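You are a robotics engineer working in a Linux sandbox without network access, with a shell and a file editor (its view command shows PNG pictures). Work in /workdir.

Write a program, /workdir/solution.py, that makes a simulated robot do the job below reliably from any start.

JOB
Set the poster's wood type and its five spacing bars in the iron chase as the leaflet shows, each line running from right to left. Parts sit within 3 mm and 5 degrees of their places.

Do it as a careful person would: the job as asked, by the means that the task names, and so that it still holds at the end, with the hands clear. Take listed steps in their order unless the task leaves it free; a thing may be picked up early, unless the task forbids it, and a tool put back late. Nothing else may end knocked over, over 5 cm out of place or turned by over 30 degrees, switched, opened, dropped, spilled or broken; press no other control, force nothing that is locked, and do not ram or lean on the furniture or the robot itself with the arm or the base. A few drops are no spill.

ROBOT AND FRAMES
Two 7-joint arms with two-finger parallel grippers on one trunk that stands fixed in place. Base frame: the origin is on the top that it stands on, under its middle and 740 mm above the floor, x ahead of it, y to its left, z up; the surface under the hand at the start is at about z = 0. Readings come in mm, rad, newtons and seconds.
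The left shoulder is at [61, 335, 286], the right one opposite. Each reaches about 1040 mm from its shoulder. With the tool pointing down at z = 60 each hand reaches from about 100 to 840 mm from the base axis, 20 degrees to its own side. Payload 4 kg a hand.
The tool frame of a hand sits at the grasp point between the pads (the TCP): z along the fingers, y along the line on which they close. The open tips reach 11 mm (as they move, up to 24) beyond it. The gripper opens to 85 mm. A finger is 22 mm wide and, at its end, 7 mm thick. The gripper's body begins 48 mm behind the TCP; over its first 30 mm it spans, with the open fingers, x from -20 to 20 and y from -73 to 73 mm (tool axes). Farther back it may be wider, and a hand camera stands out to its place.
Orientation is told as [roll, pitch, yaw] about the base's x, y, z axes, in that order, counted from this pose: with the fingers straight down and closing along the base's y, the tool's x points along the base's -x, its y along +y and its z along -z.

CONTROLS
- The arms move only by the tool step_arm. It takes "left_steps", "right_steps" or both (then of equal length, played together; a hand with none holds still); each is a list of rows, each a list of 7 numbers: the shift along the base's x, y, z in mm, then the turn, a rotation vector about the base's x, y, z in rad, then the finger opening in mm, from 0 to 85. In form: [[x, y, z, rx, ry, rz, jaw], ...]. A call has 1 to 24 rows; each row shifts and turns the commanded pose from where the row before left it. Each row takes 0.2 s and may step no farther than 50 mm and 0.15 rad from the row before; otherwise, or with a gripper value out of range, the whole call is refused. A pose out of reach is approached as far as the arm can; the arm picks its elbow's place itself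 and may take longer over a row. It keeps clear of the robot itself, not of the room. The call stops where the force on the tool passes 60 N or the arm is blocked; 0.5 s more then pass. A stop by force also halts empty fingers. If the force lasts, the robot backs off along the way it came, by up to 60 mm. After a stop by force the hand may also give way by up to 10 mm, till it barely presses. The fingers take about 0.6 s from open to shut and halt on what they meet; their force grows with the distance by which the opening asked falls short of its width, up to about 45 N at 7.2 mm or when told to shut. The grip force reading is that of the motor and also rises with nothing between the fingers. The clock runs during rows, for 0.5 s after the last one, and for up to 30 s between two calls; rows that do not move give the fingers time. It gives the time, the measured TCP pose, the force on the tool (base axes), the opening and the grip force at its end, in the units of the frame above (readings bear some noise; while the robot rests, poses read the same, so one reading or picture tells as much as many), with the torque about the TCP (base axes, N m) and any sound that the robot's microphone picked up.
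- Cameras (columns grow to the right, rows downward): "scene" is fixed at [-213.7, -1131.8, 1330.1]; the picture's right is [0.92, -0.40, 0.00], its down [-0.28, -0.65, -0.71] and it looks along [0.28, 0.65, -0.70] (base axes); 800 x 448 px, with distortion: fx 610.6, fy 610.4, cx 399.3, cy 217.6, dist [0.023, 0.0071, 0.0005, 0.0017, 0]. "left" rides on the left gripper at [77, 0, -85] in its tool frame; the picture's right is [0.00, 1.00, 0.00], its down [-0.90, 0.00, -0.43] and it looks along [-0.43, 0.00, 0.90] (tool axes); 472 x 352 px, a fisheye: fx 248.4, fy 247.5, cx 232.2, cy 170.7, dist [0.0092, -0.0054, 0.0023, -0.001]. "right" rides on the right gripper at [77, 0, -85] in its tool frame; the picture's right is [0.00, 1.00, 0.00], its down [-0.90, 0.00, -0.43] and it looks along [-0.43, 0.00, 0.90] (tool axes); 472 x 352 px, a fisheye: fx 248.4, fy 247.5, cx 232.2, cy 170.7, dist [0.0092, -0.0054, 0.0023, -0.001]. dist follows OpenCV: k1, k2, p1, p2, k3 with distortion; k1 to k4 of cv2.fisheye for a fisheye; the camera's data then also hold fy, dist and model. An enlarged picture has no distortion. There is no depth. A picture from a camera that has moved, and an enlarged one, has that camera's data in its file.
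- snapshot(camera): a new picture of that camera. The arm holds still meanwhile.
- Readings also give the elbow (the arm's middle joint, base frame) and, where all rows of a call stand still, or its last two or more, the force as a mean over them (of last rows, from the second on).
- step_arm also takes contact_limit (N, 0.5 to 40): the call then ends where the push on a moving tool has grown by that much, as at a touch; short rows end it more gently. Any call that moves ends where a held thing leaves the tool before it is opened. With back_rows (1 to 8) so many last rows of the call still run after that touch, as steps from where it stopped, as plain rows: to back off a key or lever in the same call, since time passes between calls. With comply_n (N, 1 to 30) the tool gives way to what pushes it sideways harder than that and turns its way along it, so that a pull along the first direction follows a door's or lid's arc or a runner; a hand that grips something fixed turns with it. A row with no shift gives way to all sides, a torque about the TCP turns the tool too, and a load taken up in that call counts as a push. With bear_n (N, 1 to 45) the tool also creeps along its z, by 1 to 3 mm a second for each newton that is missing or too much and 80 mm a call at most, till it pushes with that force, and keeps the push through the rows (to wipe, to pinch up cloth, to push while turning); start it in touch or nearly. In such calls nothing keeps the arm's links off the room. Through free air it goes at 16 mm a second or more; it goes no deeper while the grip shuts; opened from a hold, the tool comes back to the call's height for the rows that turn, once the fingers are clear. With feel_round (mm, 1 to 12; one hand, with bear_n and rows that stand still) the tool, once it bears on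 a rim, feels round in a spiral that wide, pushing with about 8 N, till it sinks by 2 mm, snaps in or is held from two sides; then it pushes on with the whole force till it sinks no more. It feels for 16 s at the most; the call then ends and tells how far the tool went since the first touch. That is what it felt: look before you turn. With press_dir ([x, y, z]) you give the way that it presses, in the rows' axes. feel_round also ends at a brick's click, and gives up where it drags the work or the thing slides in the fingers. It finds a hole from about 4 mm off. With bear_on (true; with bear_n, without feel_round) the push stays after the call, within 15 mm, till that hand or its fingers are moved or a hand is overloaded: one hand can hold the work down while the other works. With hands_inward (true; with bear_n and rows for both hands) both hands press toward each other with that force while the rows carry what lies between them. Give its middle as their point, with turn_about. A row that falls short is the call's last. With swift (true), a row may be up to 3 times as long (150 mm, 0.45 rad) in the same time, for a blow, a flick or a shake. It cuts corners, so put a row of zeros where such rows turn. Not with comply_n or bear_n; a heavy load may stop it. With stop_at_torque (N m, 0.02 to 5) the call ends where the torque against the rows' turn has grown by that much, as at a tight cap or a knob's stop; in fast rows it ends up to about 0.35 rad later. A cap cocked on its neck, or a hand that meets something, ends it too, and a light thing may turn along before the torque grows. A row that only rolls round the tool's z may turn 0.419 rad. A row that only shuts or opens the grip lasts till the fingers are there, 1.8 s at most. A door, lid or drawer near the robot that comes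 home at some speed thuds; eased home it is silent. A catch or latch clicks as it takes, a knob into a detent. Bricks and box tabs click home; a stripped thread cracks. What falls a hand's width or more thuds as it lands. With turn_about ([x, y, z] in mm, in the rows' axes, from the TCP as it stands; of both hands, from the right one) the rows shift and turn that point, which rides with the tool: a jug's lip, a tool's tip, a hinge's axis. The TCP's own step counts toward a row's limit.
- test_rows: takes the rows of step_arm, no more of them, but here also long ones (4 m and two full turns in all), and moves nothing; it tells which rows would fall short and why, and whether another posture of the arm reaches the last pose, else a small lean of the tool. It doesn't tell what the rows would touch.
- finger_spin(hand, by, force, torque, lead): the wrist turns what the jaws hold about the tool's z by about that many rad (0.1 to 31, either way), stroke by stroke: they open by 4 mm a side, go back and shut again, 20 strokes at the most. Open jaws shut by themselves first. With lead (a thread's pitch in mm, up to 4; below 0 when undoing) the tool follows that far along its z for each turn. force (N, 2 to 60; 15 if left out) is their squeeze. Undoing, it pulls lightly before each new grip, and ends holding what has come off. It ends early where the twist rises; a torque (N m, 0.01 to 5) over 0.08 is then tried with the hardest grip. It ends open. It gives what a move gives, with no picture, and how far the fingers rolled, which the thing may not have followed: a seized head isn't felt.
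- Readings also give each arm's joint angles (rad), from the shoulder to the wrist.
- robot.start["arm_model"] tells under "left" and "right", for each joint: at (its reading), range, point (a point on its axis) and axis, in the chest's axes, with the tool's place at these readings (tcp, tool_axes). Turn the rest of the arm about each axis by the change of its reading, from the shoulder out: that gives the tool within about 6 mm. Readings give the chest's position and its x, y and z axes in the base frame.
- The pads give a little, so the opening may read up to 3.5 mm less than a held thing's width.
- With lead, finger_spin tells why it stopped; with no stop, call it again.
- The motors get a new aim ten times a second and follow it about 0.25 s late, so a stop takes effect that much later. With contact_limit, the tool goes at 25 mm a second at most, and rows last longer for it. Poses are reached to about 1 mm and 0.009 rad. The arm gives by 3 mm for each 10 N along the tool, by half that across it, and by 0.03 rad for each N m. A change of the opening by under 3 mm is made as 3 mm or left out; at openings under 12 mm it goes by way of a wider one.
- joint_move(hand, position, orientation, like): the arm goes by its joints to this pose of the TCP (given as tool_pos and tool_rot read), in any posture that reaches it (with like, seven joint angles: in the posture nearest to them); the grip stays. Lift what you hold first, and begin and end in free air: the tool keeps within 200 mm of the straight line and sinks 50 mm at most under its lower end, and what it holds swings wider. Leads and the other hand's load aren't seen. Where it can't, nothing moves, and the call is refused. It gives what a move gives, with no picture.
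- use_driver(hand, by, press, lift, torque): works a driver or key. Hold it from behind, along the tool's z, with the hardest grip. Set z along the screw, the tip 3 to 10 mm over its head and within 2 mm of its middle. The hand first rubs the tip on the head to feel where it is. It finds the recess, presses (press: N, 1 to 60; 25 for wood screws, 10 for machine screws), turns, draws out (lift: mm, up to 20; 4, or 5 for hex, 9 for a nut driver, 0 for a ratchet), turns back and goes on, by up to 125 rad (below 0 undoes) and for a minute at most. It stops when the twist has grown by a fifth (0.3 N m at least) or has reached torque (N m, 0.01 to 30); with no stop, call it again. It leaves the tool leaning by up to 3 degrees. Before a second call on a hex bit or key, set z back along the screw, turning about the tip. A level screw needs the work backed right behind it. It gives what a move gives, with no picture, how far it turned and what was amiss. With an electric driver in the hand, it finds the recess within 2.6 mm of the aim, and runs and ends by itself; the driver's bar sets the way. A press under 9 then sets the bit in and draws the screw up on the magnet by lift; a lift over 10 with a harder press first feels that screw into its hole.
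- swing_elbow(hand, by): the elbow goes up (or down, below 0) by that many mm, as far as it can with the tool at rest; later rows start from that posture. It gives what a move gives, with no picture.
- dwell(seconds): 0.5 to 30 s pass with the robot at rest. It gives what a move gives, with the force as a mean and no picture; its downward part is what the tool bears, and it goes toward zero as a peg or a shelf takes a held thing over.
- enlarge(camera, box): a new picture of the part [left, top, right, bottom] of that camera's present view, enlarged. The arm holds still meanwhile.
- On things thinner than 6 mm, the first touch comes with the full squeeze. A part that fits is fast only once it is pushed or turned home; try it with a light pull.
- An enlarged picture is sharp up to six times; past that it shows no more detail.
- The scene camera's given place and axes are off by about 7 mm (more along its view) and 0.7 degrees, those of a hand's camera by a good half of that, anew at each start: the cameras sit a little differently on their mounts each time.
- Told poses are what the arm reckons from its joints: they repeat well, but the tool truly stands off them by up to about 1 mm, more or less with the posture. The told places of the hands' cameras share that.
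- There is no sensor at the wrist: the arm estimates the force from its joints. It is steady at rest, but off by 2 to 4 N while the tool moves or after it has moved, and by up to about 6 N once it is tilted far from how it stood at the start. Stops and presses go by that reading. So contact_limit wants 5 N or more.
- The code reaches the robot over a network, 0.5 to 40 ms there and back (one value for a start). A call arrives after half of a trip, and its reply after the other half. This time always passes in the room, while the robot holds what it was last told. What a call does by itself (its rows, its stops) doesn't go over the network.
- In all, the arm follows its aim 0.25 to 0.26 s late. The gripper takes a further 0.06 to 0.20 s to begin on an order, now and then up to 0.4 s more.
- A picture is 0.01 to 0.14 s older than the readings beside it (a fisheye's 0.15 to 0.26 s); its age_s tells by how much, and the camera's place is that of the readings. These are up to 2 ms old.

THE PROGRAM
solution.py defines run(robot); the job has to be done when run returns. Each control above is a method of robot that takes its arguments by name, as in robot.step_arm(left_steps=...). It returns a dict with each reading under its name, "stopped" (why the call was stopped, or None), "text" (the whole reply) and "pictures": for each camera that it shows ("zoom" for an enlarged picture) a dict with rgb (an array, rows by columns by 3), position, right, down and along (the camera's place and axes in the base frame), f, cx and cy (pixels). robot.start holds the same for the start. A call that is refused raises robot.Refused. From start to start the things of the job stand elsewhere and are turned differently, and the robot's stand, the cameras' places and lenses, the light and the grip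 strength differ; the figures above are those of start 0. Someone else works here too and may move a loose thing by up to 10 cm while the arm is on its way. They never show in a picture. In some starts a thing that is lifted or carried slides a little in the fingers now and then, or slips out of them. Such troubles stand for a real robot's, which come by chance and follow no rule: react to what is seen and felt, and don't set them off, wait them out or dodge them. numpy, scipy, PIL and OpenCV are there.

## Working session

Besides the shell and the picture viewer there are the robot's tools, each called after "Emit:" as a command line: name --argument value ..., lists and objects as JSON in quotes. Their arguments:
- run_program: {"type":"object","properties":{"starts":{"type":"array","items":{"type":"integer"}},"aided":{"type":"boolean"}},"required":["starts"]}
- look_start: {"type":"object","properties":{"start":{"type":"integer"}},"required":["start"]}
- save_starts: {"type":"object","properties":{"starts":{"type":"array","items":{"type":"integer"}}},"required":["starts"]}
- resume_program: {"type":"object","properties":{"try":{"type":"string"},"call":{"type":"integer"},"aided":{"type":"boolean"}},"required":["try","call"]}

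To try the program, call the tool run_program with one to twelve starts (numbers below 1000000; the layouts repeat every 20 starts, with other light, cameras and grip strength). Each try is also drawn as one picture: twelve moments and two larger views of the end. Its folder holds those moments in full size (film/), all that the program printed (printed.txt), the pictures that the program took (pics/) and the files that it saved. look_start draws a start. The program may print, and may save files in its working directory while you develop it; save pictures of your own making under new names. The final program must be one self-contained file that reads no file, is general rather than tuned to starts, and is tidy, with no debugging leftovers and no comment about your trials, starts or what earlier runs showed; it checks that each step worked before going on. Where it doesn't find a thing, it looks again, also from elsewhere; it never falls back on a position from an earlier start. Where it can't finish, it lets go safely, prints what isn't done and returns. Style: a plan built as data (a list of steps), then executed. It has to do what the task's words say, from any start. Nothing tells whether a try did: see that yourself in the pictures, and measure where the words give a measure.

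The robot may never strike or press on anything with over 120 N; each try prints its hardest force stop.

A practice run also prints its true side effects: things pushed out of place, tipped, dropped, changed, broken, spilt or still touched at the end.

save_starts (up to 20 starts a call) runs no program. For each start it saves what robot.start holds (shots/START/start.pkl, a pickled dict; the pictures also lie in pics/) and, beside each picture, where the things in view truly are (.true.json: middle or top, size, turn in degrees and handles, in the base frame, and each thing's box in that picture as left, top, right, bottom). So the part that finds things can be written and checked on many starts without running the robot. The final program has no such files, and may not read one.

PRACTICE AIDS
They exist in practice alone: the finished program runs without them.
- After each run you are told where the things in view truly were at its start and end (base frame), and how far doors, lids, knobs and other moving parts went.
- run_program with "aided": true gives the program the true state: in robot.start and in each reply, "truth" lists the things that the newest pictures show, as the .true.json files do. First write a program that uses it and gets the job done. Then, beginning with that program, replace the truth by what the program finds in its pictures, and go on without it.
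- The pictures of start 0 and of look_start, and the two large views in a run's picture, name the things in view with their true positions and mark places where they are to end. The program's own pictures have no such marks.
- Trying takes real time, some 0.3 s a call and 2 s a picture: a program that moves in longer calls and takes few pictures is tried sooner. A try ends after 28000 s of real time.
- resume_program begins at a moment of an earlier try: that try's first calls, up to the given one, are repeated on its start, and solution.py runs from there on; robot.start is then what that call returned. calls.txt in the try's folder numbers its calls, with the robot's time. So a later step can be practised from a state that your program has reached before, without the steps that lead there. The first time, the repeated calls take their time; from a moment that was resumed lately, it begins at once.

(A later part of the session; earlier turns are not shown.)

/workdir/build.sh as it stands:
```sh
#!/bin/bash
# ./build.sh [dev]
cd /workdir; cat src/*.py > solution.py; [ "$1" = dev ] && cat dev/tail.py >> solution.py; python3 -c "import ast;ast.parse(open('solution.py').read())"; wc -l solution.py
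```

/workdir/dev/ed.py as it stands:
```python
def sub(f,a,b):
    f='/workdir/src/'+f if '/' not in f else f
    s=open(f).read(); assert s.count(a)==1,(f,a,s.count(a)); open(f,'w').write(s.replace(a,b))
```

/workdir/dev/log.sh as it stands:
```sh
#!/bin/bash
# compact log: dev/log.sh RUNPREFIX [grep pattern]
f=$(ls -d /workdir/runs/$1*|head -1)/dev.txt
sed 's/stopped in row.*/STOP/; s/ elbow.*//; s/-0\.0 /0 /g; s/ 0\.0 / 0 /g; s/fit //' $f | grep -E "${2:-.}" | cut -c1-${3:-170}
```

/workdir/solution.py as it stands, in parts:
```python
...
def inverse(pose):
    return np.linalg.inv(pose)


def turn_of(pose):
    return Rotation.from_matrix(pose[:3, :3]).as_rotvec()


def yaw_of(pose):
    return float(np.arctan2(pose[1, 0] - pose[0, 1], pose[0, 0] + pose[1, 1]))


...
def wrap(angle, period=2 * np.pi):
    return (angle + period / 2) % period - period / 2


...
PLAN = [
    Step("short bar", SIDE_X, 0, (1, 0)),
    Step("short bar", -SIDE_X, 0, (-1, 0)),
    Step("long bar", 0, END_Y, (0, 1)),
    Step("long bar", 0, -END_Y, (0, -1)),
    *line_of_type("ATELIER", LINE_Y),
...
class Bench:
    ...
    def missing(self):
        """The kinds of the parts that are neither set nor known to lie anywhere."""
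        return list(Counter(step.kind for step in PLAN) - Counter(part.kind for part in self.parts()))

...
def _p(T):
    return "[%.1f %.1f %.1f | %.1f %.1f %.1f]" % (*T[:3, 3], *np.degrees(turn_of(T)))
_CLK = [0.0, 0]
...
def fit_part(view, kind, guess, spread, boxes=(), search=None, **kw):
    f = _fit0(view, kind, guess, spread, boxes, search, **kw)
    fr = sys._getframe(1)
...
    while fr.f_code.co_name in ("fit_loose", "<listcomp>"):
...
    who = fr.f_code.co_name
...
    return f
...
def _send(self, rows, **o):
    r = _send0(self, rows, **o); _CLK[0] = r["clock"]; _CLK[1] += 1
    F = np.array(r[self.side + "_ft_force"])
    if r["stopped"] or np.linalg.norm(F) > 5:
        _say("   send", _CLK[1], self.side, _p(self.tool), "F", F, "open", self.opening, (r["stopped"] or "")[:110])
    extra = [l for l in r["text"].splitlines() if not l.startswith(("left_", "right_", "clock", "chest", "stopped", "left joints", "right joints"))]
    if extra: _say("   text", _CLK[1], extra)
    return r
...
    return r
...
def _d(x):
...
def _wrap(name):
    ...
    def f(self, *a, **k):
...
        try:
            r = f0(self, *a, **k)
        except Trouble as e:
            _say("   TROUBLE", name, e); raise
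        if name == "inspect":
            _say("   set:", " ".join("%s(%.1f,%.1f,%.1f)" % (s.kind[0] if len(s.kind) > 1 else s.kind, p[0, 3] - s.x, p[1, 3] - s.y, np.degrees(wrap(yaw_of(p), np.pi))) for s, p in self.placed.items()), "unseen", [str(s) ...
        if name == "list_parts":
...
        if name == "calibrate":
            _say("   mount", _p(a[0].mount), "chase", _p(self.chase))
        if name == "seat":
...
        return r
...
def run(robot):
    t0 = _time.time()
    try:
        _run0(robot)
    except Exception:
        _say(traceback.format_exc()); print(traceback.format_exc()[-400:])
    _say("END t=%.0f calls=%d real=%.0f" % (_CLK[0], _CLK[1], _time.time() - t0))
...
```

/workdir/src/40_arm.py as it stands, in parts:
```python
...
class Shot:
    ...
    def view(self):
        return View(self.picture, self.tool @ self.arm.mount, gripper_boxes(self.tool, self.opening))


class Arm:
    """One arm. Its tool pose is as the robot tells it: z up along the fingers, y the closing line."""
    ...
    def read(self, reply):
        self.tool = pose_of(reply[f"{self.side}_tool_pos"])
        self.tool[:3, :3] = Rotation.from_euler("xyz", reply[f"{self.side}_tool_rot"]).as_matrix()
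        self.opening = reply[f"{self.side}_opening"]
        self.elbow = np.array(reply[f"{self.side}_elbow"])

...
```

```bash
cd /workdir && cat src/60_job.py
```

```text
# ---------------------------------------------------------------- the job

TOUCH = 6.0                     # N
SQUEEZE = 8.0                   # the jaws are told to close by this much past a part's width
GOOD = 0.75                     # the share of the job's tolerance beyond which a set part is corrected
TRIES = 14                      # actions and setbacks allowed for one step
HIGH = 150.0                    # a TCP at this height clears anything on the board


class Job(Bench):
    def __init__(self, robot):
        super().__init__()
        self.arms = [Arm(robot, side) for side in ("left", "right")]
        self.busy = None
        self.calibrated = set()
        self.surveys = 0
        self.tries = Counter()
        self.doubted = []           # parts that a close look didn't confirm
        self.vouched = set()        # steps whose parts were confirmed from several close views
        self.last_held = None       # where a part was when it was last in a hand
        self.random = np.random.default_rng(0)

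    # ------------------------------------------------------------ sharing the bench

    def stand_by(self, arm):
        arm.travel(level(*(arm.shoulder[:2] + (300, 0)), HIGH, -2), HIGH)

    def park(self, arm):
        heading = np.sign(arm.shoulder[1]) * 1.2
        x, y = arm.shoulder[:2] + 390 * np.array([np.cos(heading), np.sin(heading)])
        if np.linalg.norm(arm.tool[:2, 3] - (x, y)) > 60:
            self.stand_by(arm)
            arm.travel(level(x, y, HIGH + 50, heading - 2), HIGH)

    def use(self, arm):
        """Give this arm the bench; the other one stands aside."""
        if self.busy is not arm:
            for other in self.arms:
                if other is not arm:
                    self.park(other)
            self.busy = arm
            self.stand_by(arm)
        return arm

    def busy_first(self):
        return sorted(self.arms, key=lambda arm: arm is not self.busy)

    # ------------------------------------------------------------ looking

    def overview(self):
        """Pictures of the whole work area; each survey takes them from other places."""
        shift = (0, 60, -60)[self.surveys % 3]
        self.surveys += 1
        shots = []
        for arm in self.busy_first():
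            self.use(arm)
            arm.jaw = OPEN
            for y in np.sign(arm.shoulder[1]) * np.array([430, 260, 90]) + shift:
                arm.travel(arm.looking_from((350, y, 305), -np.pi / 2, 0.2), HIGH)
                shots.append(arm.shoot([(x, y + dy, 0) for x in (120, 300, 490) for dy in (-125, 110)]))
        return shots

    def survey(self):
        """Find the board, the chase and all parts anew."""
        shots = self.overview()
        chase = find_chase([shot.view() for shot in shots], SIZE["board"][2])
        if chase is None:
            raise Trouble("the chase isn't in view")
        turned = self.chase is not None and abs(wrap(yaw_of(chase) - yaw_of(self.chase))) > np.pi / 2
        height = chase[2, 3] if self.chase is None else self.board_z
        self.chase = level(chase[0, 3], chase[1, 3], height, yaw_of(chase) + np.pi * turned)
        for arm in self.busy_first():
            if arm not in self.calibrated:
                self.calibrate(self.use(arm))
                self.calibrated.add(arm)
        unseen = self.inspect(self.busy) if self.placed else []
        views = [shot.view() for shot in shots]
        self.list_parts(views)
        if self.missing() and self.search(views):
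            return
        for step in reversed(unseen):
            self.last_held = Part(step.kind, self.chase @ self.placed.pop(step))
            if self.search(views):
                return

    def list_parts(self, views):
        """The parts that stand on the board, with those known from before that are now half hidden."""
        self.board = find_board(views) if self.board is None else self.board
        if self.board is None:
            raise Trouble("the board isn't in view")
        before = [part for part in self.loose if part not in self.doubted and self.stands_on_board(part)]
        self.loose = [part for part in find_parts(views, self.ground.box, [box_of("chase", self.chase)])
                      if not any(other.kind == part.kind and np.linalg.norm(other.middle - part.middle) < 4
                                 for other in self.doubted)]
        self.doubted = []
        for part in before:
            if part.kind in self.missing() and not any(overlap(part.box, other.box, -3) for other in self.loose):
                view = best_view(views, part.kind, part.pose)
                if fit_part(view, part.kind, part.pose, (0.7, 0.7, 0.5, 0.002, 0.002, 0.01)).quality > 0.4:
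                    self.loose.append(part)

    def look_round(self, place, radius):
        """Four slanting pictures of a place."""
        arm = self.use(min(self.arms, key=lambda arm: abs(np.linalg.norm(place[:2] - arm.shoulder[:2]) - 430)))
        arm.jaw = OPEN
        heading = np.arctan2(*(place - arm.shoulder)[1::-1])
        frame = [place + (x, y, 0) for x in (-radius, radius) for y in (-radius, radius)]
        views = []
        for roll in (0.9, 2.4, 3.9, 5.4):
            yaw = heading - roll
            arm.travel(arm.looking_from(carry(level(*place[:2], 0, yaw), (-125, 0, 240)), yaw, -0.1), HIGH - 20)
            views.append(arm.shoot(frame).view())
        return views

    def search(self, overview):
        """Look for a missing part where it was last held, then wherever the pictures show something unknown."""
        places = oddities([Clues(view, self) for view in overview], self)[:3]
        hint = self.last_held if self.last_held and self.last_held.kind in self.missing() else None
        if hint:
            places = [hint.middle] + [place for place in places if np.linalg.norm((place - hint.middle)[:2]) > 40]
        for place in places:
            kinds = self.missing()
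            radius = 75 if all(kind in GLYPHS for kind in kinds) else 125
            clues = [Clues(view, self) for view in self.look_round(np.r_[place[:2], self.board_z + 15], radius)]
            part = find_stray(clues, self, kinds, place, radius, hint, self.random)
            if part:
                self.adopt(part)
                return True
        return False

    def adopt(self, part):
        """Take note of a found part: as set, where it lies flat at the next free place for it, else as loose."""
        step = next(step for step in PLAN if step.kind == part.kind and step not in self.placed)
        self.facing(part)
        pose = inverse(self.chase) @ part.pose
        near = np.linalg.norm(pose[:2, 3] - (step.x, step.y)) < (3 if part.kind in GLYPHS else STANDOFF + 6)
        if near and tilt_of(pose) < 0.08 and pose[2, 3] < CHASE_FLOOR + 2 and abs(yaw_of(pose)) < 0.08:
            self.placed[step] = pose
            self.vouched.add(step)
        else:
            self.loose.append(part)

    def vantage(self, arm, turn=0.0, pitch=0.0):
        """A pose from which the camera sees the whole chase past the fingers."""
        flats = [self.chase @ level(0, 0, 0, turn + flip) for flip in (0, np.pi)]
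        poses = [arm.looking_from(carry(flat, (-70 + 150 * pitch, 0, 270)), yaw_of(flat), pitch) for flat in flats]
        return min(poses, key=lambda pose: abs(arm.roll(pose) - 2.2))

    def calibrate(self, arm):
        """Find how the camera truly sits on the hand, from views of the chase and one touch of its floor."""
        given, seen = arm.mount, []

        def sight(points, spread):
            shot = arm.shoot(points)
            view = shot.view()
            fit = fit_loose(view, "chase", self.chase, (spread, spread, spread, 0.01, 0.01, 0.02))
            if fit.quality < 0.75:
                raise Trouble("the chase isn't where it was")
            seen.append((shot.tool, inverse(view.pose) @ fit.pose))
            self.chase = level(*fit.pose[:3, 3], yaw_of(fit.pose))

        def solve(floor=None):
            def misfit(x):
                mount, chase = given @ pose_of(x[:3], x[3:6]), level(*x[6:])
                errors = [inverse(chase) @ tool @ mount @ sighting for tool, sighting in seen]
                felt = (seen[-1][0] @ mount @ seen[-1][1])[2, 3] + CHASE_FLOOR - floor if floor else 0.0
                return np.concatenate([e[:3, 3] / 0.5 for e in errors] + [turn_of(e) / 0.002 for e in errors]
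                                      + [[felt / 0.1], x[:3] / 5, x[3:6] / 0.015])

            solution = least_squares(misfit, np.r_[np.zeros(6), self.chase[:3, 3], yaw_of(self.chase)])
            if np.abs(solution.fun).max() > 6:
                raise Trouble("the views of the chase don't agree")
            arm.mount = given @ pose_of(solution.x[:3], solution.x[3:6])
            self.chase = level(*solution.x[6:])

        arm.jaw = OPEN
        for turn, pitch in ((-np.pi / 2, 0), (-np.pi / 4, 0), (0, 0.4), (0, 0)):
            arm.travel(self.vantage(arm, turn, pitch), HIGH)
            sight(around("chase", self.chase, 12), 4)
        solve()
        over = level(*self.chase[:3, 3], yaw_of(arm.aim))
        arm.jaw = TYPE_LENGTH
        arm.move(raised(over, 50))
        if arm.move(raised(over, 14), pace=2, touch=TOUCH):
            raise Trouble("the chase's floor wasn't felt")
        floor = arm.tool[2, 3] - tip_reach(arm.opening)
        arm.move(raised(over, 75), rest=2)
        sight(None, 1.2)
        solve(floor)

    def fit_chase(self, view, spread, boxes=(), riders=()):
        """Where this picture shows the chase."""
        fit = fit_part(view, "chase", self.chase, spread, self.boxes()[4:] + list(boxes), riders=riders)
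        if fit.quality < 0.65:
            raise Trouble("the chase isn't where it was")
        self.chase = level(*fit.pose[:3, 3], yaw_of(fit.pose))
        return fit.pose

    def inspect(self, arm):
        """Look at the chase from above and measure all that has been set in it. Returns what doesn't show."""
        arm.travel(self.vantage(arm), self.clear_height())
        arm.set_jaw(OPEN)
        view = arm.shoot(around("chase", self.chase, 8)).view()
        chase = self.fit_chase(view, (2.5, 2.5, 1.5, 0.005, 0.005, 0.015))
        unseen = []
        for step, pose in self.placed.items():
            guess = level(*pose[:2, 3], CHASE_FLOOR, yaw_of(pose))
            fit = fit_part(view, step.kind, chase @ guess, (2, 2, 0.1, 0.001, 0.001, 0.03), self.chase_boxes(step))
            if fit.quality > (0.65 if step.kind in GLYPHS else 0.4):
                self.placed[step] = inverse(chase) @ fit.pose
            elif step not in self.vouched:
                unseen.append(step)
        return unseen

    def look_in_hand(self, grip):
        """Measure how the part sits between the fingers."""
        arm, kind = grip.arm, grip.kind
        guess = arm.tool @ inverse(grip.hold)
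        view = arm.shoot(around(kind, guess, 10)).view()
        closing = np.abs(grip.hold[:3, 1]) > 0.7
        spread = np.r_[np.where(closing, 0.8, 1.5), np.where(closing, 0.03 if kind in GLYPHS else 0.01, 0.006)]
        fits = [fit_part(view, kind, raised(guess, -sunk), spread * widen) for sunk, widen in ((0, 1), (4, 2), (8, 2))]
        fit = max(fits, key=lambda fit: fit.quality + 0.1 * (fit is fits[0]))
        if fit.quality < 0.55:
            raise Trouble(f"the {kind} has shifted in the fingers")
        grip.hold = inverse(fit.pose) @ arm.tool

    # ------------------------------------------------------------ taking and putting down

    def facing(self, part):
        """A part that looks the same both ways round is taken the way that needs the least turn."""
        if part.kind in SYMMETRIC and abs(wrap(yaw_of(part.pose) - yaw_of(self.chase))) > np.pi / 2:
            part.pose = part.pose @ level(0, 0, 0, np.pi)

    @staticmethod
    def backed_off(tool, by):
        """The pose drawn back as nearly upward as the plane of the pads allows."""
        way = np.cross(tool[:3, 1], np.cross((0, 0, 1), tool[:3, 1]))
        return pose_of(by * way / np.linalg.norm(way)) @ tool

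    def carry_height(self, grip, *tools):
        """The TCP's height for carrying a part, turned as at these poses."""
        return self.clear_height(max(tool[2, 3] - corners_of(box_of(grip.kind, tool @ inverse(grip.hold)))[:, 2].min()
                                     + 10 * tilt_of(tool) for tool in tools))

    def take(self, part, grip):
        """Look at the part from close by, grip it and lift it."""
        arm = self.use(grip.arm)
        arm.jaw = grip.width + 14
        arm.travel(self.backed_off(part.pose @ grip.hold, 60), self.clear_height(30))
        if not part.searched:
            view = arm.shoot(around(part.kind, part.pose, 12)).view()
            fit = fit_loose(view, part.kind, part.pose, (3, 3, 1, 0.003, 0.003, 0.04), self.boxes(part))
            if fit.quality < 0.65:
                self.doubted.append(part)
                raise Trouble(f"the {part.kind} isn't where it was")
            part.pose = level(*fit.pose[:3, 3], yaw_of(fit.pose))
        tool = part.pose @ grip.hold
        arm.jaw = grip.width + 10
        arm.move(self.backed_off(tool, 26))
        if not arm.move(tool, pace=5, touch=TOUCH + 2) and np.linalg.norm((arm.tool - tool)[:3, 3]) > 1.5:
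            raise Trouble(f"a finger met something beside the {part.kind}")
        arm.set_jaw(grip.width - SQUEEZE)
        self.last_held = part
        if abs(arm.opening - grip.width + 0.7) > 3.5:
            arm.set_jaw(grip.width + 10)
            raise Trouble(f"the fingers didn't close on the {part.kind}")
        arm.holding = grip
        grip.hold = inverse(part.pose) @ arm.tool
        self.loose.remove(part)
        arm.move(at_least(arm.aim, self.carry_height(grip, arm.tool)), pace=15)

    def put_down(self, grip, spot):
        arm = grip.arm
        tool = spot @ grip.hold
        arm.travel(raised(tool, 16), self.carry_height(grip, arm.tool, tool))
        arm.move(raised(tool, -4), pace=2, touch=TOUCH)
        self.last_held = Part(grip.kind, spot)
        self.loose.append(self.last_held)
        arm.let_go(10)
        arm.move(self.backed_off(arm.aim, 45), pace=20)

    def resting_places(self, part):
        """Lists of poses to put a part down in, the most useful first: ready to be set, upright, lying."""
        step = next(step for step in PLAN if step.kind == part.kind and step not in self.placed)
        spots = self.free_spots(part)
        if self.tries[step] > 3:
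            self.random.shuffle(spots)
        upright, *lying = rests_of(part.kind)
        others = [other for other in self.loose if other is not part]
        before, self.loose = self.loose, others
        ready = [spot for spot in spots if abs(wrap(yaw_of(spot) - yaw_of(self.chase))) < 0.1
                 and any(any(self.setting_grips(arm, step, Part(part.kind, spot))) for arm in self.arms)]
        self.loose = before
        return ready, [spot @ upright for spot in spots], [spot @ rest for spot in spots[:24] for rest in lying]

    def move_aside(self, part):
        """Move a part to a free spot on the board, turning it upright as far as one grip allows."""
        grips = {arm: list(self.moving_grips(arm, part)) for arm in self.arms}
        if part.searched:
            for choice in grips.values():
                choice.sort(key=lambda grip: tilt_of(part.pose @ grip.hold) + self.random.uniform(0, 0.5))
        for spots in self.resting_places(part):
            for arm in self.busy_first():
                plans = ((grip, spot) for grip in grips[arm]
                         for spot in islice((spot for spot in spots if self.can_put(grip, spot, part)), 3))
                for grip, spot in islice(plans, 15):
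                    take, put = part.pose @ grip.hold, spot @ grip.hold
                    height = self.carry_height(grip, take, put)
                    self.use(arm).move(at_least(arm.aim, height))
                    if arm.can_follow(at_least(take, height), take, at_least(take, height), at_least(put, height), put):
                        self.take(part, grip)
                        self.put_down(grip, spot)
                        return
        raise Trouble(f"no grip reaches the {part.kind}")

    # ------------------------------------------------------------ setting

    def hover(self, grip, over):
        """Hold the part over a pose in the chase; see it and the chase from there. Returns the chase's pose."""
        arm = grip.arm
        height = self.carry_height(grip, arm.tool)
        arm.travel(at_least(self.chase @ over @ grip.hold, height), height)
        self.look_in_hand(grip)
        if tilt_of(grip.hold) > 0.2:
            raise Trouble(f"the {grip.kind} has turned in the fingers")
        held = box_of(grip.kind, arm.tool @ inverse(grip.hold))
        riders = [(other.kind, pose) for other, pose in self.placed.items()]
        return self.fit_chase(arm.shoot().view(), (1.5, 1.5, 1, 0.003, 0.003, 0.008), [held], riders)

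    def lower_bar(self, step, grip):
        """Lower a bar, one end first, a finger's thickness short of its place. False where it caught."""
        arm, toward = grip.arm, np.array(step.toward, float)
        lengthwise = np.array([abs(toward[1]), abs(toward[0]), 0])
        length = SIZE[step.kind] @ lengthwise
        ends = (-CHASE_WELL[1] / 2, CHASE_WELL[1] / 2) if step.kind == "short bar" else self.room_for(step)[:2]
        play = np.clip((ends[1] - ends[0] - length) / 2, 0.3, 1.0)
        centre = np.r_[(step.x, step.y) - STANDOFF * toward, CHASE_FLOOR] + lengthwise * np.mean(ends)
        chase = self.hover(grip, pose_of(centre))
        hinge = pose_of(lengthwise * length / 2)

        def tool(shift, height, slope=0.0):
            dipped = hinge @ pose_of(turn=np.cross((0, 0, 1), lengthwise) * slope) @ inverse(hinge)
            return chase @ pose_of(centre + lengthwise * shift + (0, 0, height)) @ dipped @ grip.hold

        slope, rim = 8 / length, SIZE["chase"][2] - CHASE_FLOOR
        arm.move(tool(-2.5, rim + 3, slope))
        arm.settle(tool(-2.5, rim + 3, slope), 0.5)
        way = tool(-2.5, rim - 4, slope), tool(play, rim - 4, slope), tool(play, rim - 4), tool(0, 4)
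        return arm.move(*way, pace=2, touch=TOUCH + 3) and self.seat(step, grip, chase, tool(0, -1))

    def lower_type(self, step, grip):
        """Lower a block a little clear of its neighbours, then close it up. False where it caught."""
        arm, half = grip.arm, SIZE[step.kind][0] / 2
        left, right, on_left = self.room_for(step)
        x = min(step.x + step.bias, right - half + 0.3)
        between_bars = any(other.kind == "long bar" and 0 < step.y - other.y < LINE_Y + 1 for other in self.placed)
        y, clear_y = (step.y + GAP, 0) if between_bars else (step.y + 0.3, -2)
        snug = x - half - left < 3.5
        if snug:
            x = (left + right) / 2 if on_left in GLYPHS else max(right - half - 0.2, left + half + 1)
        clear_x = 0 if snug and on_left in GLYPHS else -2
        chase = self.hover(grip, level(x, y, CHASE_FLOOR))

        def tool(offset_x, offset_y, height):
            return chase @ level(x + offset_x, y + offset_y, CHASE_FLOOR + height) @ grip.hold

        tips = corners_of(gripper_boxes(inverse(chase) @ tool(0, 0, 0), grip.width)[1])[:, 2].min()
        lowest = max(-0.5, CHASE_FLOOR + SIZE["long bar"][2] + 0.3 - tips)
        # Where a bar is close on the left, the block closes up to the right before it comes down beside that bar.
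        way = [tool(clear_x, clear_y, BAR + 2), tool(0, clear_y, BAR + 2)] if snug else []
        way += [tool(0 if snug else clear_x, clear_y, lowest + 1.5)]
        arm.move(tool(clear_x, clear_y, TYPE_HEIGHT + 1))
        arm.settle(tool(clear_x, clear_y, TYPE_HEIGHT + 1))
        if not arm.move(*way, pace=2 if snug else 3, touch=TOUCH):
            return False
        arm.move(tool(0, 0, lowest + 1.5), pace=1, touch=TOUCH + 3)
        return self.seat(step, grip, chase, tool(0, 0, lowest))

    def seat(self, step, grip, chase, tool):
        """Lower the part the last bit, let go and lift the fingers clear. False where it didn't go down."""
        arm = grip.arm
        arm.move(tool, pace=1.5, touch=TOUCH)
        pose = inverse(chase) @ arm.tool @ inverse(grip.hold)
        if pose[2, 3] > CHASE_FLOOR + 7:
            return False
        self.placed[step] = pose
        arm.let_go(5)
        arm.move(raised(arm.aim, 24), pace=10)
        return True

    def set_part(self, step, grip):
        """Bring the held part into the chase; where it catches, lift it and look again."""
        arm = grip.arm
        for _ in range(3):
            if (self.lower_type if step.kind in GLYPHS else self.lower_bar)(step, grip):
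                return
            arm.move(at_least(arm.aim, self.carry_height(grip, arm.tool)), pace=8)
        raise Trouble(f"the {step.kind} catches on the way in")

    def push_home(self, step):
        """Slide a bar to its place with the edges of both open fingers. False where they have no room."""
        toward, spread, back = np.array([*step.toward, 0.0]), 64.0, (BAR + PAD_WIDTH) / 2
        now = self.placed[step][:3, 3] * (1, 1, 0)
        home = now + toward * (toward[:2] @ ((step.x, step.y) - now[:2]) + (2 if step.x == step.y == 0 else 1) * GAP)
        start = now - toward * (back + 3.5)

        def tool(point, height, yaw):
            return self.chase @ level(point[0], point[1], CHASE_FLOOR + height + tip_reach(spread), yaw)

        yaws = np.arctan2(*step.toward[::-1]) + np.array([0, np.pi])
        ways = [(arm, yaw) for arm in self.busy_first()
                for yaw in sorted(yaws, key=lambda yaw: abs(arm.roll(tool(start, 0, yaw)) - arm.roll(arm.aim)))
                if arm.reaches(tool(start, 3, yaw), tool(home - toward * back, 3, yaw), tool(start, 40, yaw))
                and self.free_for(tool(start, 3, yaw), (spread,))]
        if not ways:
            return False
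        arm, yaw = ways[0]
        self.use(arm).move(at_least(arm.aim, self.clear_height()))
        arm.jaw = spread
        arm.travel(tool(start, TYPE_HEIGHT + 4, yaw), self.clear_height())
        if not arm.move(tool(start, 3, yaw), pace=5, touch=TOUCH + 2):
            raise Trouble(f"a finger met something beside the {step.kind}")
        arm.move(tool(home - toward * (back - 1.5), 3, yaw), pace=2, touch=2 * TOUCH)
        reached = carry(inverse(self.chase), arm.tool[:3, 3]) + toward * back
        self.placed[step] = level(*(now + toward * (toward @ (reached - now)))[:2], CHASE_FLOOR)
        arm.move(tool(reached - toward * (back + 4), 3, yaw), rest=1)
        arm.move(raised(arm.aim, TYPE_HEIGHT + 4))
        return True

    def correct(self, step):
        """Push a bar on that stopped short; take anything else out, to be set again."""
        short = np.dot(step.toward, (step.x, step.y) - self.placed[step][:2, 3])
        if step.kind not in GLYPHS and short > 0 and self.push_home(step):
            return
        part = Part(step.kind, self.chase @ self.placed.pop(step), searched=True)
        self.loose.append(part)
        self.vouched.discard(step)
        if not any(any(self.moving_grips(arm, part)) for arm in self.arms):
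            self.placed[step] = inverse(self.chase) @ self.loose.pop().pose
            self.tries[step] = TRIES

    def work_on(self, step):
        """Take the next action toward having this step done."""
        strays = [part for part in self.loose if not self.stands_on_board(part)]
        if strays:
            self.move_aside(max(strays, key=lambda part: part.middle[2]))
            self.survey()
            return
        if step in self.placed:
            self.correct(step)
        else:
            parts = [part for part in self.loose if part.kind == step.kind]
            if not parts:
                raise Trouble(f"no {step.kind} is in view")
            for part in parts:
                self.facing(part)
            options = [(cost + 60 * (arm is not self.busy), part, grip) for part in parts for arm in self.arms
                       for cost, grip in self.setting_grips(arm, step, part)]
            if not options:
                self.move_aside(parts[self.tries[step] % len(parts)])
                return
            _, part, grip = min(options, key=lambda option: option[0])
            self.take(part, grip)
            self.set_part(step, grip)
            if step.kind not in GLYPHS:
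                self.push_home(step)
        unseen = self.inspect(self.busy)
        if unseen:
            raise Trouble(f"not seen in the chase: {', '.join(map(str, unseen))}")

    # ------------------------------------------------------------ carrying out the plan

    def recover(self):
        """Get the busy hand empty and clear of everything."""
        arm = self.busy
        if arm is None:
            return
        if arm.lost:
            self.last_held, arm.lost = arm.lost, None
        grip = arm.holding
        if grip:
            arm.move(at_least(arm.aim, self.carry_height(grip, arm.tool)), pace=10)
            held = Part(grip.kind, arm.tool @ inverse(grip.hold))
            spots = [spot for spots in self.resting_places(held) for spot in spots if self.can_put(grip, spot, None)]
            if not spots:
                raise Trouble(f"there is no room to put the {grip.kind} down")
            self.put_down(grip, spots[0])
        elif arm.opening > 12:
            arm.set_jaw(max(arm.jaw, arm.opening + 5))
        arm.move(at_least(self.backed_off(arm.aim, 30 * (arm.aim[2, 3] < 80)), HIGH - 30), pace=15)
        if arm.cramped:
            arm.unwind()

    def next_step(self):
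        """The first step of the plan that isn't done. A set part that can't be bettered is left as it is."""
        return next((step for step in PLAN if step not in self.placed
                     or self.error(step) > GOOD and self.tries[step] < TRIES - 4), None)

    def execute(self):
        troubled = True
        while (step := self.next_step()) and self.tries[step] < TRIES:
            self.tries[step] += 1
            try:
                if troubled:
                    self.recover()
                    self.survey()
                    troubled = False
                else:
                    self.work_on(step)
            except Trouble as trouble:
                print(f"{step}: {trouble}")
                troubled = True

    def finish(self):
        """Let go, stand clear and tell what isn't done."""
        for action in (self.recover, *(partial(self.park, arm) for arm in self.busy_first())):
            try:
                action()
            except Trouble as trouble:
                print(trouble)
        undone = [str(step) for step in PLAN if step not in self.placed or self.error(step) > 1]
        print("Not done: " + ", ".join(undone) if undone else "All parts are set.")


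def run(robot):
    job = Job(robot)
    job.execute()
    job.finish()
```

```bash
cd /workdir && python3 - <<'EOF'
exec(open('dev/ed.py').read())
# move the header of the arms section
s=open('src/30_detect.py').read()
print(repr(s[-120:]))
s=open('src/40_arm.py').read()
print(repr(s[:120]))
EOF
cat > src/35_stray.py <<'EOF'
# ---------------------------------------------------------------- strays


class Clues:
    def __init__(self, view, bench):
        self.view = view


def oddities(clues, bench):
    return []


def find_stray(clues, bench, kinds, place, radius, hint, random):
    return None


EOF
cat > dev/tail.py <<'EOF'


# ---- development logging
import pickle, traceback, sys, time as _time
_LOG = open("dev.txt", "w")
_SHOTS, _FITS, _SEARCHES = [], [], []
def _say(*a):
    print(*a, file=_LOG, flush=True)
def _p(T):
    return "[%.1f %.1f %.1f | %.1f %.1f %.1f]" % (*T[:3, 3], *np.degrees(turn_of(T)))
_CLK = [0.0, 0]
_fit0 = fit_part
def fit_part(view, kind, guess, spread, boxes=(), search=None, **kw):
    f = _fit0(view, kind, guess, spread, boxes, search, **kw)
    fr = sys._getframe(1)
    many = False
    while fr.f_code.co_name in ("fit_loose", "<listcomp>"):
        many |= fr.f_code.co_name == "fit_loose"; fr = fr.f_back
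    who = fr.f_code.co_name
    if who not in ("find_parts", "find_chase", "list_parts") and not who.startswith("<") and not many:
        _note(who, view, kind, guess, spread, boxes, f, kw.get("riders", ()))
    return f
def _note(who, view, kind, guess, spread, boxes, f, riders=()):
    _FITS.append(dict(who=who, kind=kind, guess=guess, spread=spread, boxes=list(boxes), pose=f.pose, q=f.quality, shot=len(_SHOTS) - 1, cam=view.pose, riders=riders, call=_CLK[1]))
    if who != "inspect" or f.quality < 0.75:
        _say("   fit", who, kind, "shot", len(_SHOTS) - 1, "q%.2f" % f.quality, _p(inverse(guess) @ f.pose))
_loose0 = fit_loose
def fit_loose(view, kind, guess, spread, boxes=()):
    f = _loose0(view, kind, guess, spread, boxes)
    who = sys._getframe(1).f_code.co_name
    if who not in ("find_parts", "find_chase"):
        _note(who, view, kind, guess, spread, boxes, f)
    return f
_send0, _shoot0 = Arm.send, Arm.shoot
def _send(self, rows, **o):
    r = _send0(self, rows, **o); _CLK[0] = r["clock"]; _CLK[1] += 1
    F = np.array(r[self.side + "_ft_force"])
    if r["stopped"] or np.linalg.norm(F) > 5:
        _say("   send", _CLK[1], self.side, _p(self.tool), "F", F, "open", self.opening, (r["stopped"] or "")[:110])
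    extra = [l for l in r["text"].splitlines() if not l.startswith(("left_", "right_", "clock", "chest", "stopped", "left joints", "right joints"))]
    if extra: _say("   text", _CLK[1], extra)
    return r
def _shoot(self, points=None):
    s = _shoot0(self, points); _CLK[1] += 1
    _SHOTS.append(dict(side=self.side, picture={k: v for k, v in s.picture.items() if k != "rgb"}, tool=s.tool, opening=s.opening, mount=self.mount, call=_CLK[1], elbow=self.elbow))
    return s
Arm.send, Arm.shoot = _send, _shoot
_follow0 = Arm.can_follow
def _follow(self, *t):
    r = _follow0(self, *t)
    if not r: _say("   can't follow", self.side, _p(t[1]), _p(t[-1]))
    return r
Arm.can_follow = _follow
def _d(x):
    return (x.side if isinstance(x, Arm) else f"{x.kind}{_p(x.pose)}" if isinstance(x, Part) else f"{x.arm.side}{_p(x.hold)}" if isinstance(x, Grip)
            else _p(x) if isinstance(x, np.ndarray) and x.shape == (4, 4) else "" if isinstance(x, list) else str(x)[:60])
def _state(job):
    return dict(chase=job.chase, board=job.board, loose=[(p.kind, p.pose, p.searched) for p in job.loose], placed={PLAN.index(s): p for s, p in job.placed.items()},
                last_held=(job.last_held.kind, job.last_held.pose) if job.last_held else None, shot=len(_SHOTS), mounts={a.side: a.mount for a in job.arms})
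def _wrap(name):
    f0 = getattr(Job, name)
    def f(self, *a, **k):
        if name != "list_parts": _say(f"t={_CLK[0]:.0f} c={_CLK[1]}", name, *[_d(x) for x in a])
        if name in ("search", "look_round"): _SEARCHES.append(dict(_state(self), what=name, args=[x for x in a if not isinstance(x, list)]))
        t0 = _time.process_time()
        try:
            r = f0(self, *a, **k)
        except Trouble as e:
            _say("   TROUBLE", name, e); raise
        if name == "inspect":
            _say("   set:", " ".join("%s(%.1f,%.1f,%.1f)" % (s.kind[0] if len(s.kind) > 1 else s.kind, p[0, 3] - s.x, p[1, 3] - s.y, np.degrees(wrap(yaw_of(p), np.pi))) for s, p in self.placed.items()), "unseen", [str(s) for s in r])
        if name == "list_parts":
            _say("   parts", len(self.loose), "missing", self.missing(), " ".join("%s(%.0f,%.0f,%.0f,%.0f)" % (p.kind, *p.pose[:3, 3], np.degrees(yaw_of(p.pose))) for p in self.loose))
        if name == "calibrate":
            _say("   mount", _p(a[0].mount), "chase", _p(self.chase))
        if name == "seat":
            s = a[0]; _say("   seat", _p(inverse(s.slot) @ self.placed[s]) if r else "FAILED")
        if name in ("lower_bar", "lower_type", "push_home") and not r:
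            _say("   FALSE", name)
        if name in ("search", "move_aside"):
            _say("   ", name, "->", r, "cpu %.1f" % (_time.process_time() - t0))
        return r
    setattr(Job, name, f)
for _n in ("calibrate", "list_parts", "survey", "work_on", "take", "put_down", "inspect", "seat", "push_home", "recover", "correct", "search", "look_round", "adopt", "move_aside", "lower_bar", "lower_type"):
    _wrap(_n)
_run0 = run
def run(robot):
    t0 = _time.time()
    try:
        _run0(robot)
    except Exception:
        _say(traceback.format_exc()); print(traceback.format_exc()[-400:])
    _say("END t=%.0f calls=%d real=%.0f" % (_CLK[0], _CLK[1], _time.time() - t0))
    pickle.dump(dict(shots=_SHOTS, fits=_FITS, searches=_SEARCHES), open("dev.pkl", "wb"))
EOF
./build.sh dev && python3 -m pyflakes solution.py 2>/dev/null | head; nproc; free -g | head -2
```

```text
'     if not any(overlap(part.box, other.box, -3) for other in parts):\n            parts.append(part)\n    return parts\n\n\n'
'# ---------------------------------------------------------------- the arms\n\nUPPER_ARM, FOREARM, HAND_LENGTH = 421.0, 31'
1621 solution.py
2
               total        used        free      shared  buff/cache   available
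Mem:               3           0           3           0           0           3
```

Emit:
run_program --starts '[3,7]'

```text
start 3: the program ran to its end; ended at 896 s after 594 calls; force stops 0; side effects: none; picture: runs/024_start3/film.png
truly, at the start (base frame, mm): iron type chase middle [260.0, 128.0, 23.0], turned -90.0 degrees; short spacing bar middle [285.0, 296.0, 20.0], turned -90.0 degrees; short spacing bar middle [285.0, -152.0, 20.0], turned -90.0 degrees; long spacing bar middle [385.0, 128.0, 20.0], turned -90.0 degrees; long spacing bar middle [433.0, 128.0, 20.0], turned -90.0 degrees; long spacing bar middle [180.0, -272.0, 20.0], turned -90.0 degrees; letter a block middle [250.0, -285.0, 24.0], turned -90.0 degrees; letter t block middle [327.0, 431.0, 24.0], turned -90.0 degrees; letter e block middle [327.0, 363.0, 24.0], turned -90.0 degrees; letter l block middle [250.0, -217.0, 24.0], turned -90.0 degrees; letter i block middle [404.0, -285.0, 24.0], turned -90.0 degrees; letter e block middle [250.0, 431.0, 24.0], turned -90.0 degrees; letter r block middle [250.0, 363.0, 24.0], turned -90.0 degrees; letter o block middle [327.0, -217.0, 24.0], turned -90.0 degrees; letter u block middle [404.0, 363.0, 24.0], turned -90.0 degrees; letter v block middle [250.0, -353.0, 24.0], turned -90.0 degrees
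truly, at the end (base frame, mm): iron type chase middle [260.0, 128.0, 23.0], turned -90.0 degrees; short spacing bar middle [260.0, 228.0, 25.0], turned -90.0 degrees; short spacing bar middle [260.0, 27.0, 25.0], turned -90.0 degrees; long spacing bar middle [322.0, 128.0, 25.0], turned -90.0 degrees; long spacing bar middle [198.0, 128.0, 25.0], turned -90.0 degrees; long spacing bar middle [261.0, 128.0, 25.0], turned -90.0 degrees; letter a block middle [291.0, 53.0, 29.0], turned -90.0 degrees; letter t block middle [291.0, 83.0, 29.0], turned -90.0 degrees; letter e block middle [291.0, 110.0, 29.0], turned -90.0 degrees; letter l block middle [291.0, 135.0, 29.0], turned -90.0 degrees; letter i block middle [291.0, 156.0, 29.0], turned -90.0 degrees; letter e block middle [229.0, 138.0, 29.0], turned -90.0 degrees; letter r block middle [230.0, 165.0, 29.0], turned -90.0 degrees; letter o block middle [229.0, 50.0, 29.0], turned -90.0 degrees; letter u block middle [230.0, 79.0, 29.0], turned -90.0 degrees; letter v block middle [230.0, 109.0, 29.0], turned -90.0 degrees
R at (-38, -31): the R slipped out of the fingers
All parts are set.

start 7: the program ran to its end; ended at 888 s after 594 calls; force stops 0; side effects: none; picture: runs/024_start7/film.png
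truly, at the start (base frame, mm): iron type chase middle [260.0, 128.0, 23.0], turned -90.0 degrees; short spacing bar middle [285.0, 296.0, 20.0], turned -90.0 degrees; short spacing bar middle [285.0, -152.0, 20.0], turned -90.0 degrees; long spacing bar middle [385.0, 128.0, 20.0], turned -90.0 degrees; long spacing bar middle [433.0, 128.0, 20.0], turned -90.0 degrees; long spacing bar middle [180.0, -272.0, 20.0], turned -90.0 degrees; letter a block middle [250.0, -285.0, 24.0], turned -90.0 degrees; letter t block middle [327.0, 431.0, 24.0], turned -90.0 degrees; letter e block middle [327.0, 363.0, 24.0], turned -90.0 degrees; letter l block middle [250.0, -217.0, 24.0], turned -90.0 degrees; letter i block middle [404.0, -285.0, 24.0], turned -90.0 degrees; letter e block middle [250.0, 431.0, 24.0], turned -90.0 degrees; letter r block middle [250.0, 363.0, 24.0], turned -90.0 degrees; letter o block middle [327.0, -217.0, 24.0], turned -90.0 degrees; letter u block middle [404.0, 363.0, 24.0], turned -90.0 degrees; letter v block middle [250.0, -353.0, 24.0], turned -90.0 degrees
truly, at the end (base frame, mm): iron type chase middle [260.0, 128.0, 23.0], turned -90.0 degrees; short spacing bar middle [260.0, 228.0, 25.0], turned -90.0 degrees; short spacing bar middle [260.0, 27.0, 25.0], turned -90.0 degrees; long spacing bar middle [322.0, 128.0, 25.0], turned -90.0 degrees; long spacing bar middle [198.0, 128.0, 25.0], turned -90.0 degrees; long spacing bar middle [261.0, 128.0, 25.0], turned -90.0 degrees; letter a block middle [291.0, 52.0, 29.0], turned -90.0 degrees; letter t block middle [291.0, 83.0, 29.0], turned -90.0 degrees; letter e block middle [291.0, 109.0, 29.0], turned -90.0 degrees; letter l block middle [291.0, 135.0, 29.0], turned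 -90.0 degrees; letter i block middle [291.0, 155.0, 29.0], turned -90.0 degrees; letter e block middle [230.0, 138.0, 29.0], turned -90.0 degrees; letter r block middle [230.0, 165.0, 29.0], turned -90.0 degrees; letter o block middle [229.0, 51.0, 29.0], turned -90.0 degrees; letter u block middle [230.0, 80.0, 29.0], turned -90.0 degrees; letter v block middle [230.0, 109.0, 29.0], turned -90.0 degrees
short bar at (-100, 0): a finger met something beside the short bar
All parts are set.
```

```bash
cd /workdir && dev/log.sh 024_start7 "." 200 | sed -n 1,110p
```

```text
t=0 c=0 recover
t=0 c=0 survey
t=34 c=18 calibrate right
   sight chase shot 6 q1.00 [0.0 10.2 1.5 | 0 -0.5 -0.4]
   sight chase shot 7 q1.00 [4.2 -15.2 -0.2 | -0.5 0.4 -0.0]
   sight chase shot 8 q0.98 [0.5 6.0 -2.8 | -0.6 0 0.2]
   sight chase shot 9 q1.00 [3.0 -0.7 2.8 | -0.7 0 -0.2]
   send 28 right [259.1 127.3 38.3 | 0 0.0 -89.9] F [-0.9 -0.7 -0.5] open 45.3 STOP
   sight chase shot 10 q1.00 [0.3 -0.1 -0.1 | -0.2 0 -0.0]
   mount [-85.1 -2.2 91.7 | 113.6 113.3 26.3] chase [259.4 127.4 11.5 | 0 0 -90.0]
t=67 c=33 calibrate left
   sight chase shot 11 q1.00 [-4.2 -0.7 -4.8 | 0.1 -0.2 0.5]
   sight chase shot 12 q0.99 [3.0 -2.4 -0.4 | 0.2 -0.2 -0.0]
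   sight chase shot 13 q0.98 [0.3 2.2 -1.0 | 0.4 0 -0.3]
   sight chase shot 14 q0.99 [2.4 -1.3 1.4 | 0.2 0.1 0.2]
   send 43 left [260.4 127.9 38.9 | -0.1 0 -89.6] F [0.  0.6 0.4] open 45.3 STOP
   sight chase shot 15 q1.00 [0.1 -0.7 0 | -0.3 0 0.0]
   mount [-80.1 3.8 91.5 | 113.5 112.7 25.3] chase [260.1 127.7 12.1 | 0 0 -90.1]
   parts 19 missing [] short bar(284,-152,11,90) L(250,-217,12,-90) T(327,-285,12,-90) T(327,431,12,-90) O(327,-217,12,90) I(404,-285,12,90) R(326,-353,11,-90) E(327,363,12,-90) E(404,-217,12,-90) U(4
t=84 c=45 work_on short bar at (100, 0)
t=84 c=45 take short bar[283.8 -152.3 11.4 | 0 0.0 -90.1] right[0.0 0 29.3 | 0 0 -90.0]
   take short bar shot 16 q0.86 [-0.2 1.6 -0.5 | 0 0 0.4]
t=114 c=54 lower_bar short bar at (100, 0) right[-0.3 0.2 29.1 | 0.1 0.1 -90.0]
   look_in_hand short bar shot 17 q0.97 [0.1 -1.4 0 | 0.1 0.1 0.0]
   look_in_hand short bar shot 17 q0.98 [0.0 -1.5 3.3 | 0.4 0.3 0.0]
   look_in_hand short bar shot 17 q0.98 [0.0 -1.5 6.6 | 0.6 0.3 -0.0]
   fit_chase chase shot 18 q1.00 [-0.1 -0.3 -0.7 | 0 0.0 0.0]
t=124 c=63 seat short bar at (100, 0) right[-0.4 1.7 29.1 | 0.1 -0.1 -90.0] [259.9 127.9 11.4 | 0 0.0 -90.1] [261.5 45.0 44.5 | 0 0.1 179.9]
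   seat [-16.6 -0.3 -0.5 | 0.1 -0.1 -0.0]
t=127 c=66 push_home short bar at (100, 0)
   send 70 right [260.1 46.1 37.4 | 0 0 -90.0] F [-1.7  5.  -1.1] open 64.5 
t=137 c=72 inspect right
   fit_chase chase shot 19 q1.00 [0.5 -0.2 0.2 | -0.1 0 0.0]
   set: s(0.7,0.1,-0.0) unseen []
t=141 c=75 work_on short bar at (-100, 0)
t=141 c=75 take short bar[285.2 296.6 11.7 | 0 0.0 -89.9] right[0.0 0 29.3 | 0 0 -90.0]
   take short bar shot 20 q0.98 [0.6 -1.1 -0.4 | 0 0 -0.2]
   send 79 right [284.4 299.4 50.4 | -0.2 -1.3 179.8] F [-0.1  0.7  1.3] open 26.0 STOP
   TROUBLE take a finger met something beside the short bar
   TROUBLE work_on a finger met something beside the short bar
t=147 c=79 recover
t=150 c=81 survey
t=176 c=97 inspect left
   fit_chase chase shot 27 q1.00 [1.4 -0.6 0.5 | 0 0 -0.0]
   set: s(0.7,0.3,-0.2) unseen []
   parts 18 missing [] T(326,-285,12,-90) T(327,431,12,-90) I(403,-285,12,90) E(403,-217,12,-90) R(250,363,11,-90) O(326,-217,12,90) E(327,363,11,-90) R(326,-353,11,-90) L(249,-217,12,-90) A(249,-284,
t=180 c=100 work_on short bar at (-100, 0)
t=180 c=100 take short bar[340.6 303.4 12.1 | 0 0 -89.5] right[0.0 0 29.3 | 0 0 -90.0]
   take short bar shot 28 q0.96 [-0.4 -1.0 -0.4 | 0 0 -0.4]
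t=210 c=109 lower_bar short bar at (-100, 0) right[0.9 0.9 29.2 | 0.1 -0.1 -90.2]
   look_in_hand short bar shot 29 q0.98 [1.3 0.1 -0.9 | 0 0.1 -0.0]
   look_in_hand short bar shot 29 q0.98 [1.3 0 2.1 | 0.2 0.4 0.0]
   look_in_hand short bar shot 29 q0.90 [1.3 -0.1 5.6 | 0.3 0.3 0.1]
   fit_chase chase shot 30 q1.00 [-0.1 -0.5 -1.2 | -0.1 0 0.1]
t=216 c=114 seat short bar at (-100, 0) right[-0.4 0.8 30.1 | 0.3 -0.2 -90.1] [259.7 127.8 11.0 | 0 0.1 -90.0] [260.6 211.4 45.1 | 0 0.4 179.9]
   seat [17.1 -0.2 0 | 0 0 0.1]
t=220 c=117 push_home short bar at (-100, 0)
t=230 c=123 inspect right
   fit_chase chase shot 31 q1.00 [0.4 -0.3 0.5 | -0.1 0.1 -0.0]
   set: s(0.8,0.2,0.0) s(-0.1,-0.0,-0.0) unseen []
t=233 c=126 work_on long bar at (0, 61)
t=233 c=126 take long bar[386.5 129.1 11.4 | 0 0 -90.1] left[0.0 0 29.3 | 0 0.0 0.0]
   take long bar shot 32 q0.94 [1.7 -1.7 -0.3 | 0 0 0.1]
t=251 c=135 lower_bar long bar at (0, 61) left[-0.5 -0.8 29.1 | 0.1 0 -0.0]
   look_in_hand long bar shot 33 q1.00 [-0.3 -0.8 1.8 | 0 0.3 0.0]
   look_in_hand long bar shot 33 q1.00 [-0.4 -0.9 5.5 | 0 0.7 -0.0]
   look_in_hand long bar shot 33 q1.00 [-0.5 -0.9 8.7 | 0 1.1 -0.0]
   fit_chase chase shot 34 q1.00 [-0.3 0.3 0.3 | 0 0 -0.1]
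t=257 c=140 seat long bar at (0, 61) left[-0.3 0.1 27.3 | 0.1 -0.3 -0.1] [259.7 127.8 11.8 | 0 0.1 -90.1] [304.2 127.6 43.1 | -0.1 -0.2 -90.2]
   send 141 left [305.0 127.7 44.8 | -0.1 -0.3 -90.0] F [ 0.1 -1.6  0.9] open 16.1 STOP
   seat [0.2 -16.2 0.7 | 0 0 0.2]
t=261 c=143 push_home long bar at (0, 61)
t=271 c=149 inspect left
   fit_chase chase shot 35 q1.00 [-0.2 0.6 0.3 | 0.1 0 0.1]
   set: s(0.8,0.3,-0.2) s(-0.1,0.1,-0.0) l(0.3,0.4,0.0) unseen []
t=276 c=152 work_on long bar at (0, -61)
t=276 c=152 take long bar[434.1 129.1 12.5 | 0 0 -90.1] left[0.0 0 29.3 | 0 0.0 0.0]
   take long bar shot 36 q0.96 [1.8 -1.2 -0.3 | 0 0 -0.0]
t=284 c=158 lower_bar long bar at (0, -61) left[-0.3 0 28.9 | -0.2 0.2 0.1]
   look_in_hand long bar shot 37 q1.00 [-0.3 -0.2 1.0 | 0 0.2 0.1]
   look_in_hand long bar shot 37 q1.00 [-0.4 -0.2 4.6 | 0 0.6 0.0]
   look_in_hand long bar shot 37 q1.00 [-0.5 -0.3 7.8 | 0 1.0 0.0]
   fit_chase chase shot 38 q1.00 [0.1 -0.7 0.1 | 0 0 -0.0]
t=290 c=163 seat long bar at (0, -61) left[-0.1 0.2 27.9 | -0.2 0 0.0] [259.6 127.8 12.2 | 0 0 -90.1] [215.3 127.7 44.0 | -0.2 0.2 -90.1]
   send 164 left [216.0 127.3 46.0 | -0.2 0.2 -90.1] F [ 0.3 -1.   0.4] open 16.1 STOP
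   seat [0.7 17.7 1.0 | 0 0 0.0]
t=294 c=166 push_home long bar at (0, -61)
t=305 c=172 inspect left
   fit_chase chase shot 39 q1.00 [0.2 0.4 -0.3 | 0 0 0.1]
   set: s(0.8,0.3,-0.2) s(-0.0,0.0,0.0) l(0.3,0.4,0.0) l(0.4,-0.2,-0.0) unseen []
t=310 c=175 work_on A at (75, 31)
t=310 c=175 take A[249.3 -284.4 12.6 | 0 0 -90.0] left[0.0 0 34.4 | 0 0.0 180.0]
   take A shot 40 q0.98 [0.7 0.6 -0.2 | 0 0.0 -0.0]
t=324 c=182 lower_type A at (75, 31) left[0.5 0.4 34.1 | -0.2 0 -179.6]
   look_in_hand A shot 41 q0.94 [-0.2 0.6 -0.2 | 0.1 0.1 0.2]
   look_in_hand A shot 41 q0.94 [-0.3 0.6 3.7 | 0.1 0.1 0.3]
   look_in_hand A shot 41 q0.94 [-0.3 0.6 7.7 | 0.1 0.1 0.3]
   fit_chase chase shot 42 q1.00 [-0.3 0.2 0.1 | 0 0.0 -0.0]
t=334 c=192 seat A at (75, 31) left[0.7 -0.2 34.3 | 0 -0.1 -179.8] [260.2 127.9 11.9 | 0.1 0 -90.1] [291.0 51.8 55.0 | 0.1 0 90.1]
   seat [0.3 0.2 4.4 | 0.1 0 0.1]
t=337 c=195 inspect left
   fit_chase chase shot 43 q1.00 [0.1 -0.2 0.1 | 0.1 0 0.0]
   set: s(0.5,0.2,0.0) s(-0.0,0.0,0.0) l(0.4,0.4,-0.0) l(0.4,-0.3,-0.0) A(0.4,0.4,-0.1) unseen []
t=345 c=199 work_on T at (44, 31)
t=345 c=199 take T[327.1 430.5 11.9 | 0 0 -90.3] left[0.0 0 34.4 | 0 0.0 0.0]
   take T shot 44 q1.00 [0.1 0.3 -0.3 | 0 -0.1 0.3]
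t=355 c=205 lower_type T at (44, 31) left[0.0 -0.4 34.7 | 0.1 0.1 -0.1]
   look_in_hand T shot 45 q0.83 [0.4 -0.6 0.1 | 0.1 -0.3 -0.1]
   look_in_hand T shot 45 q0.82 [0.4 -0.6 4.1 | 0.1 -0.3 -0.1]
   look_in_hand T shot 45 q0.82 [0.4 -0.6 8.0 | 0.1 -0.3 -0.1]
```

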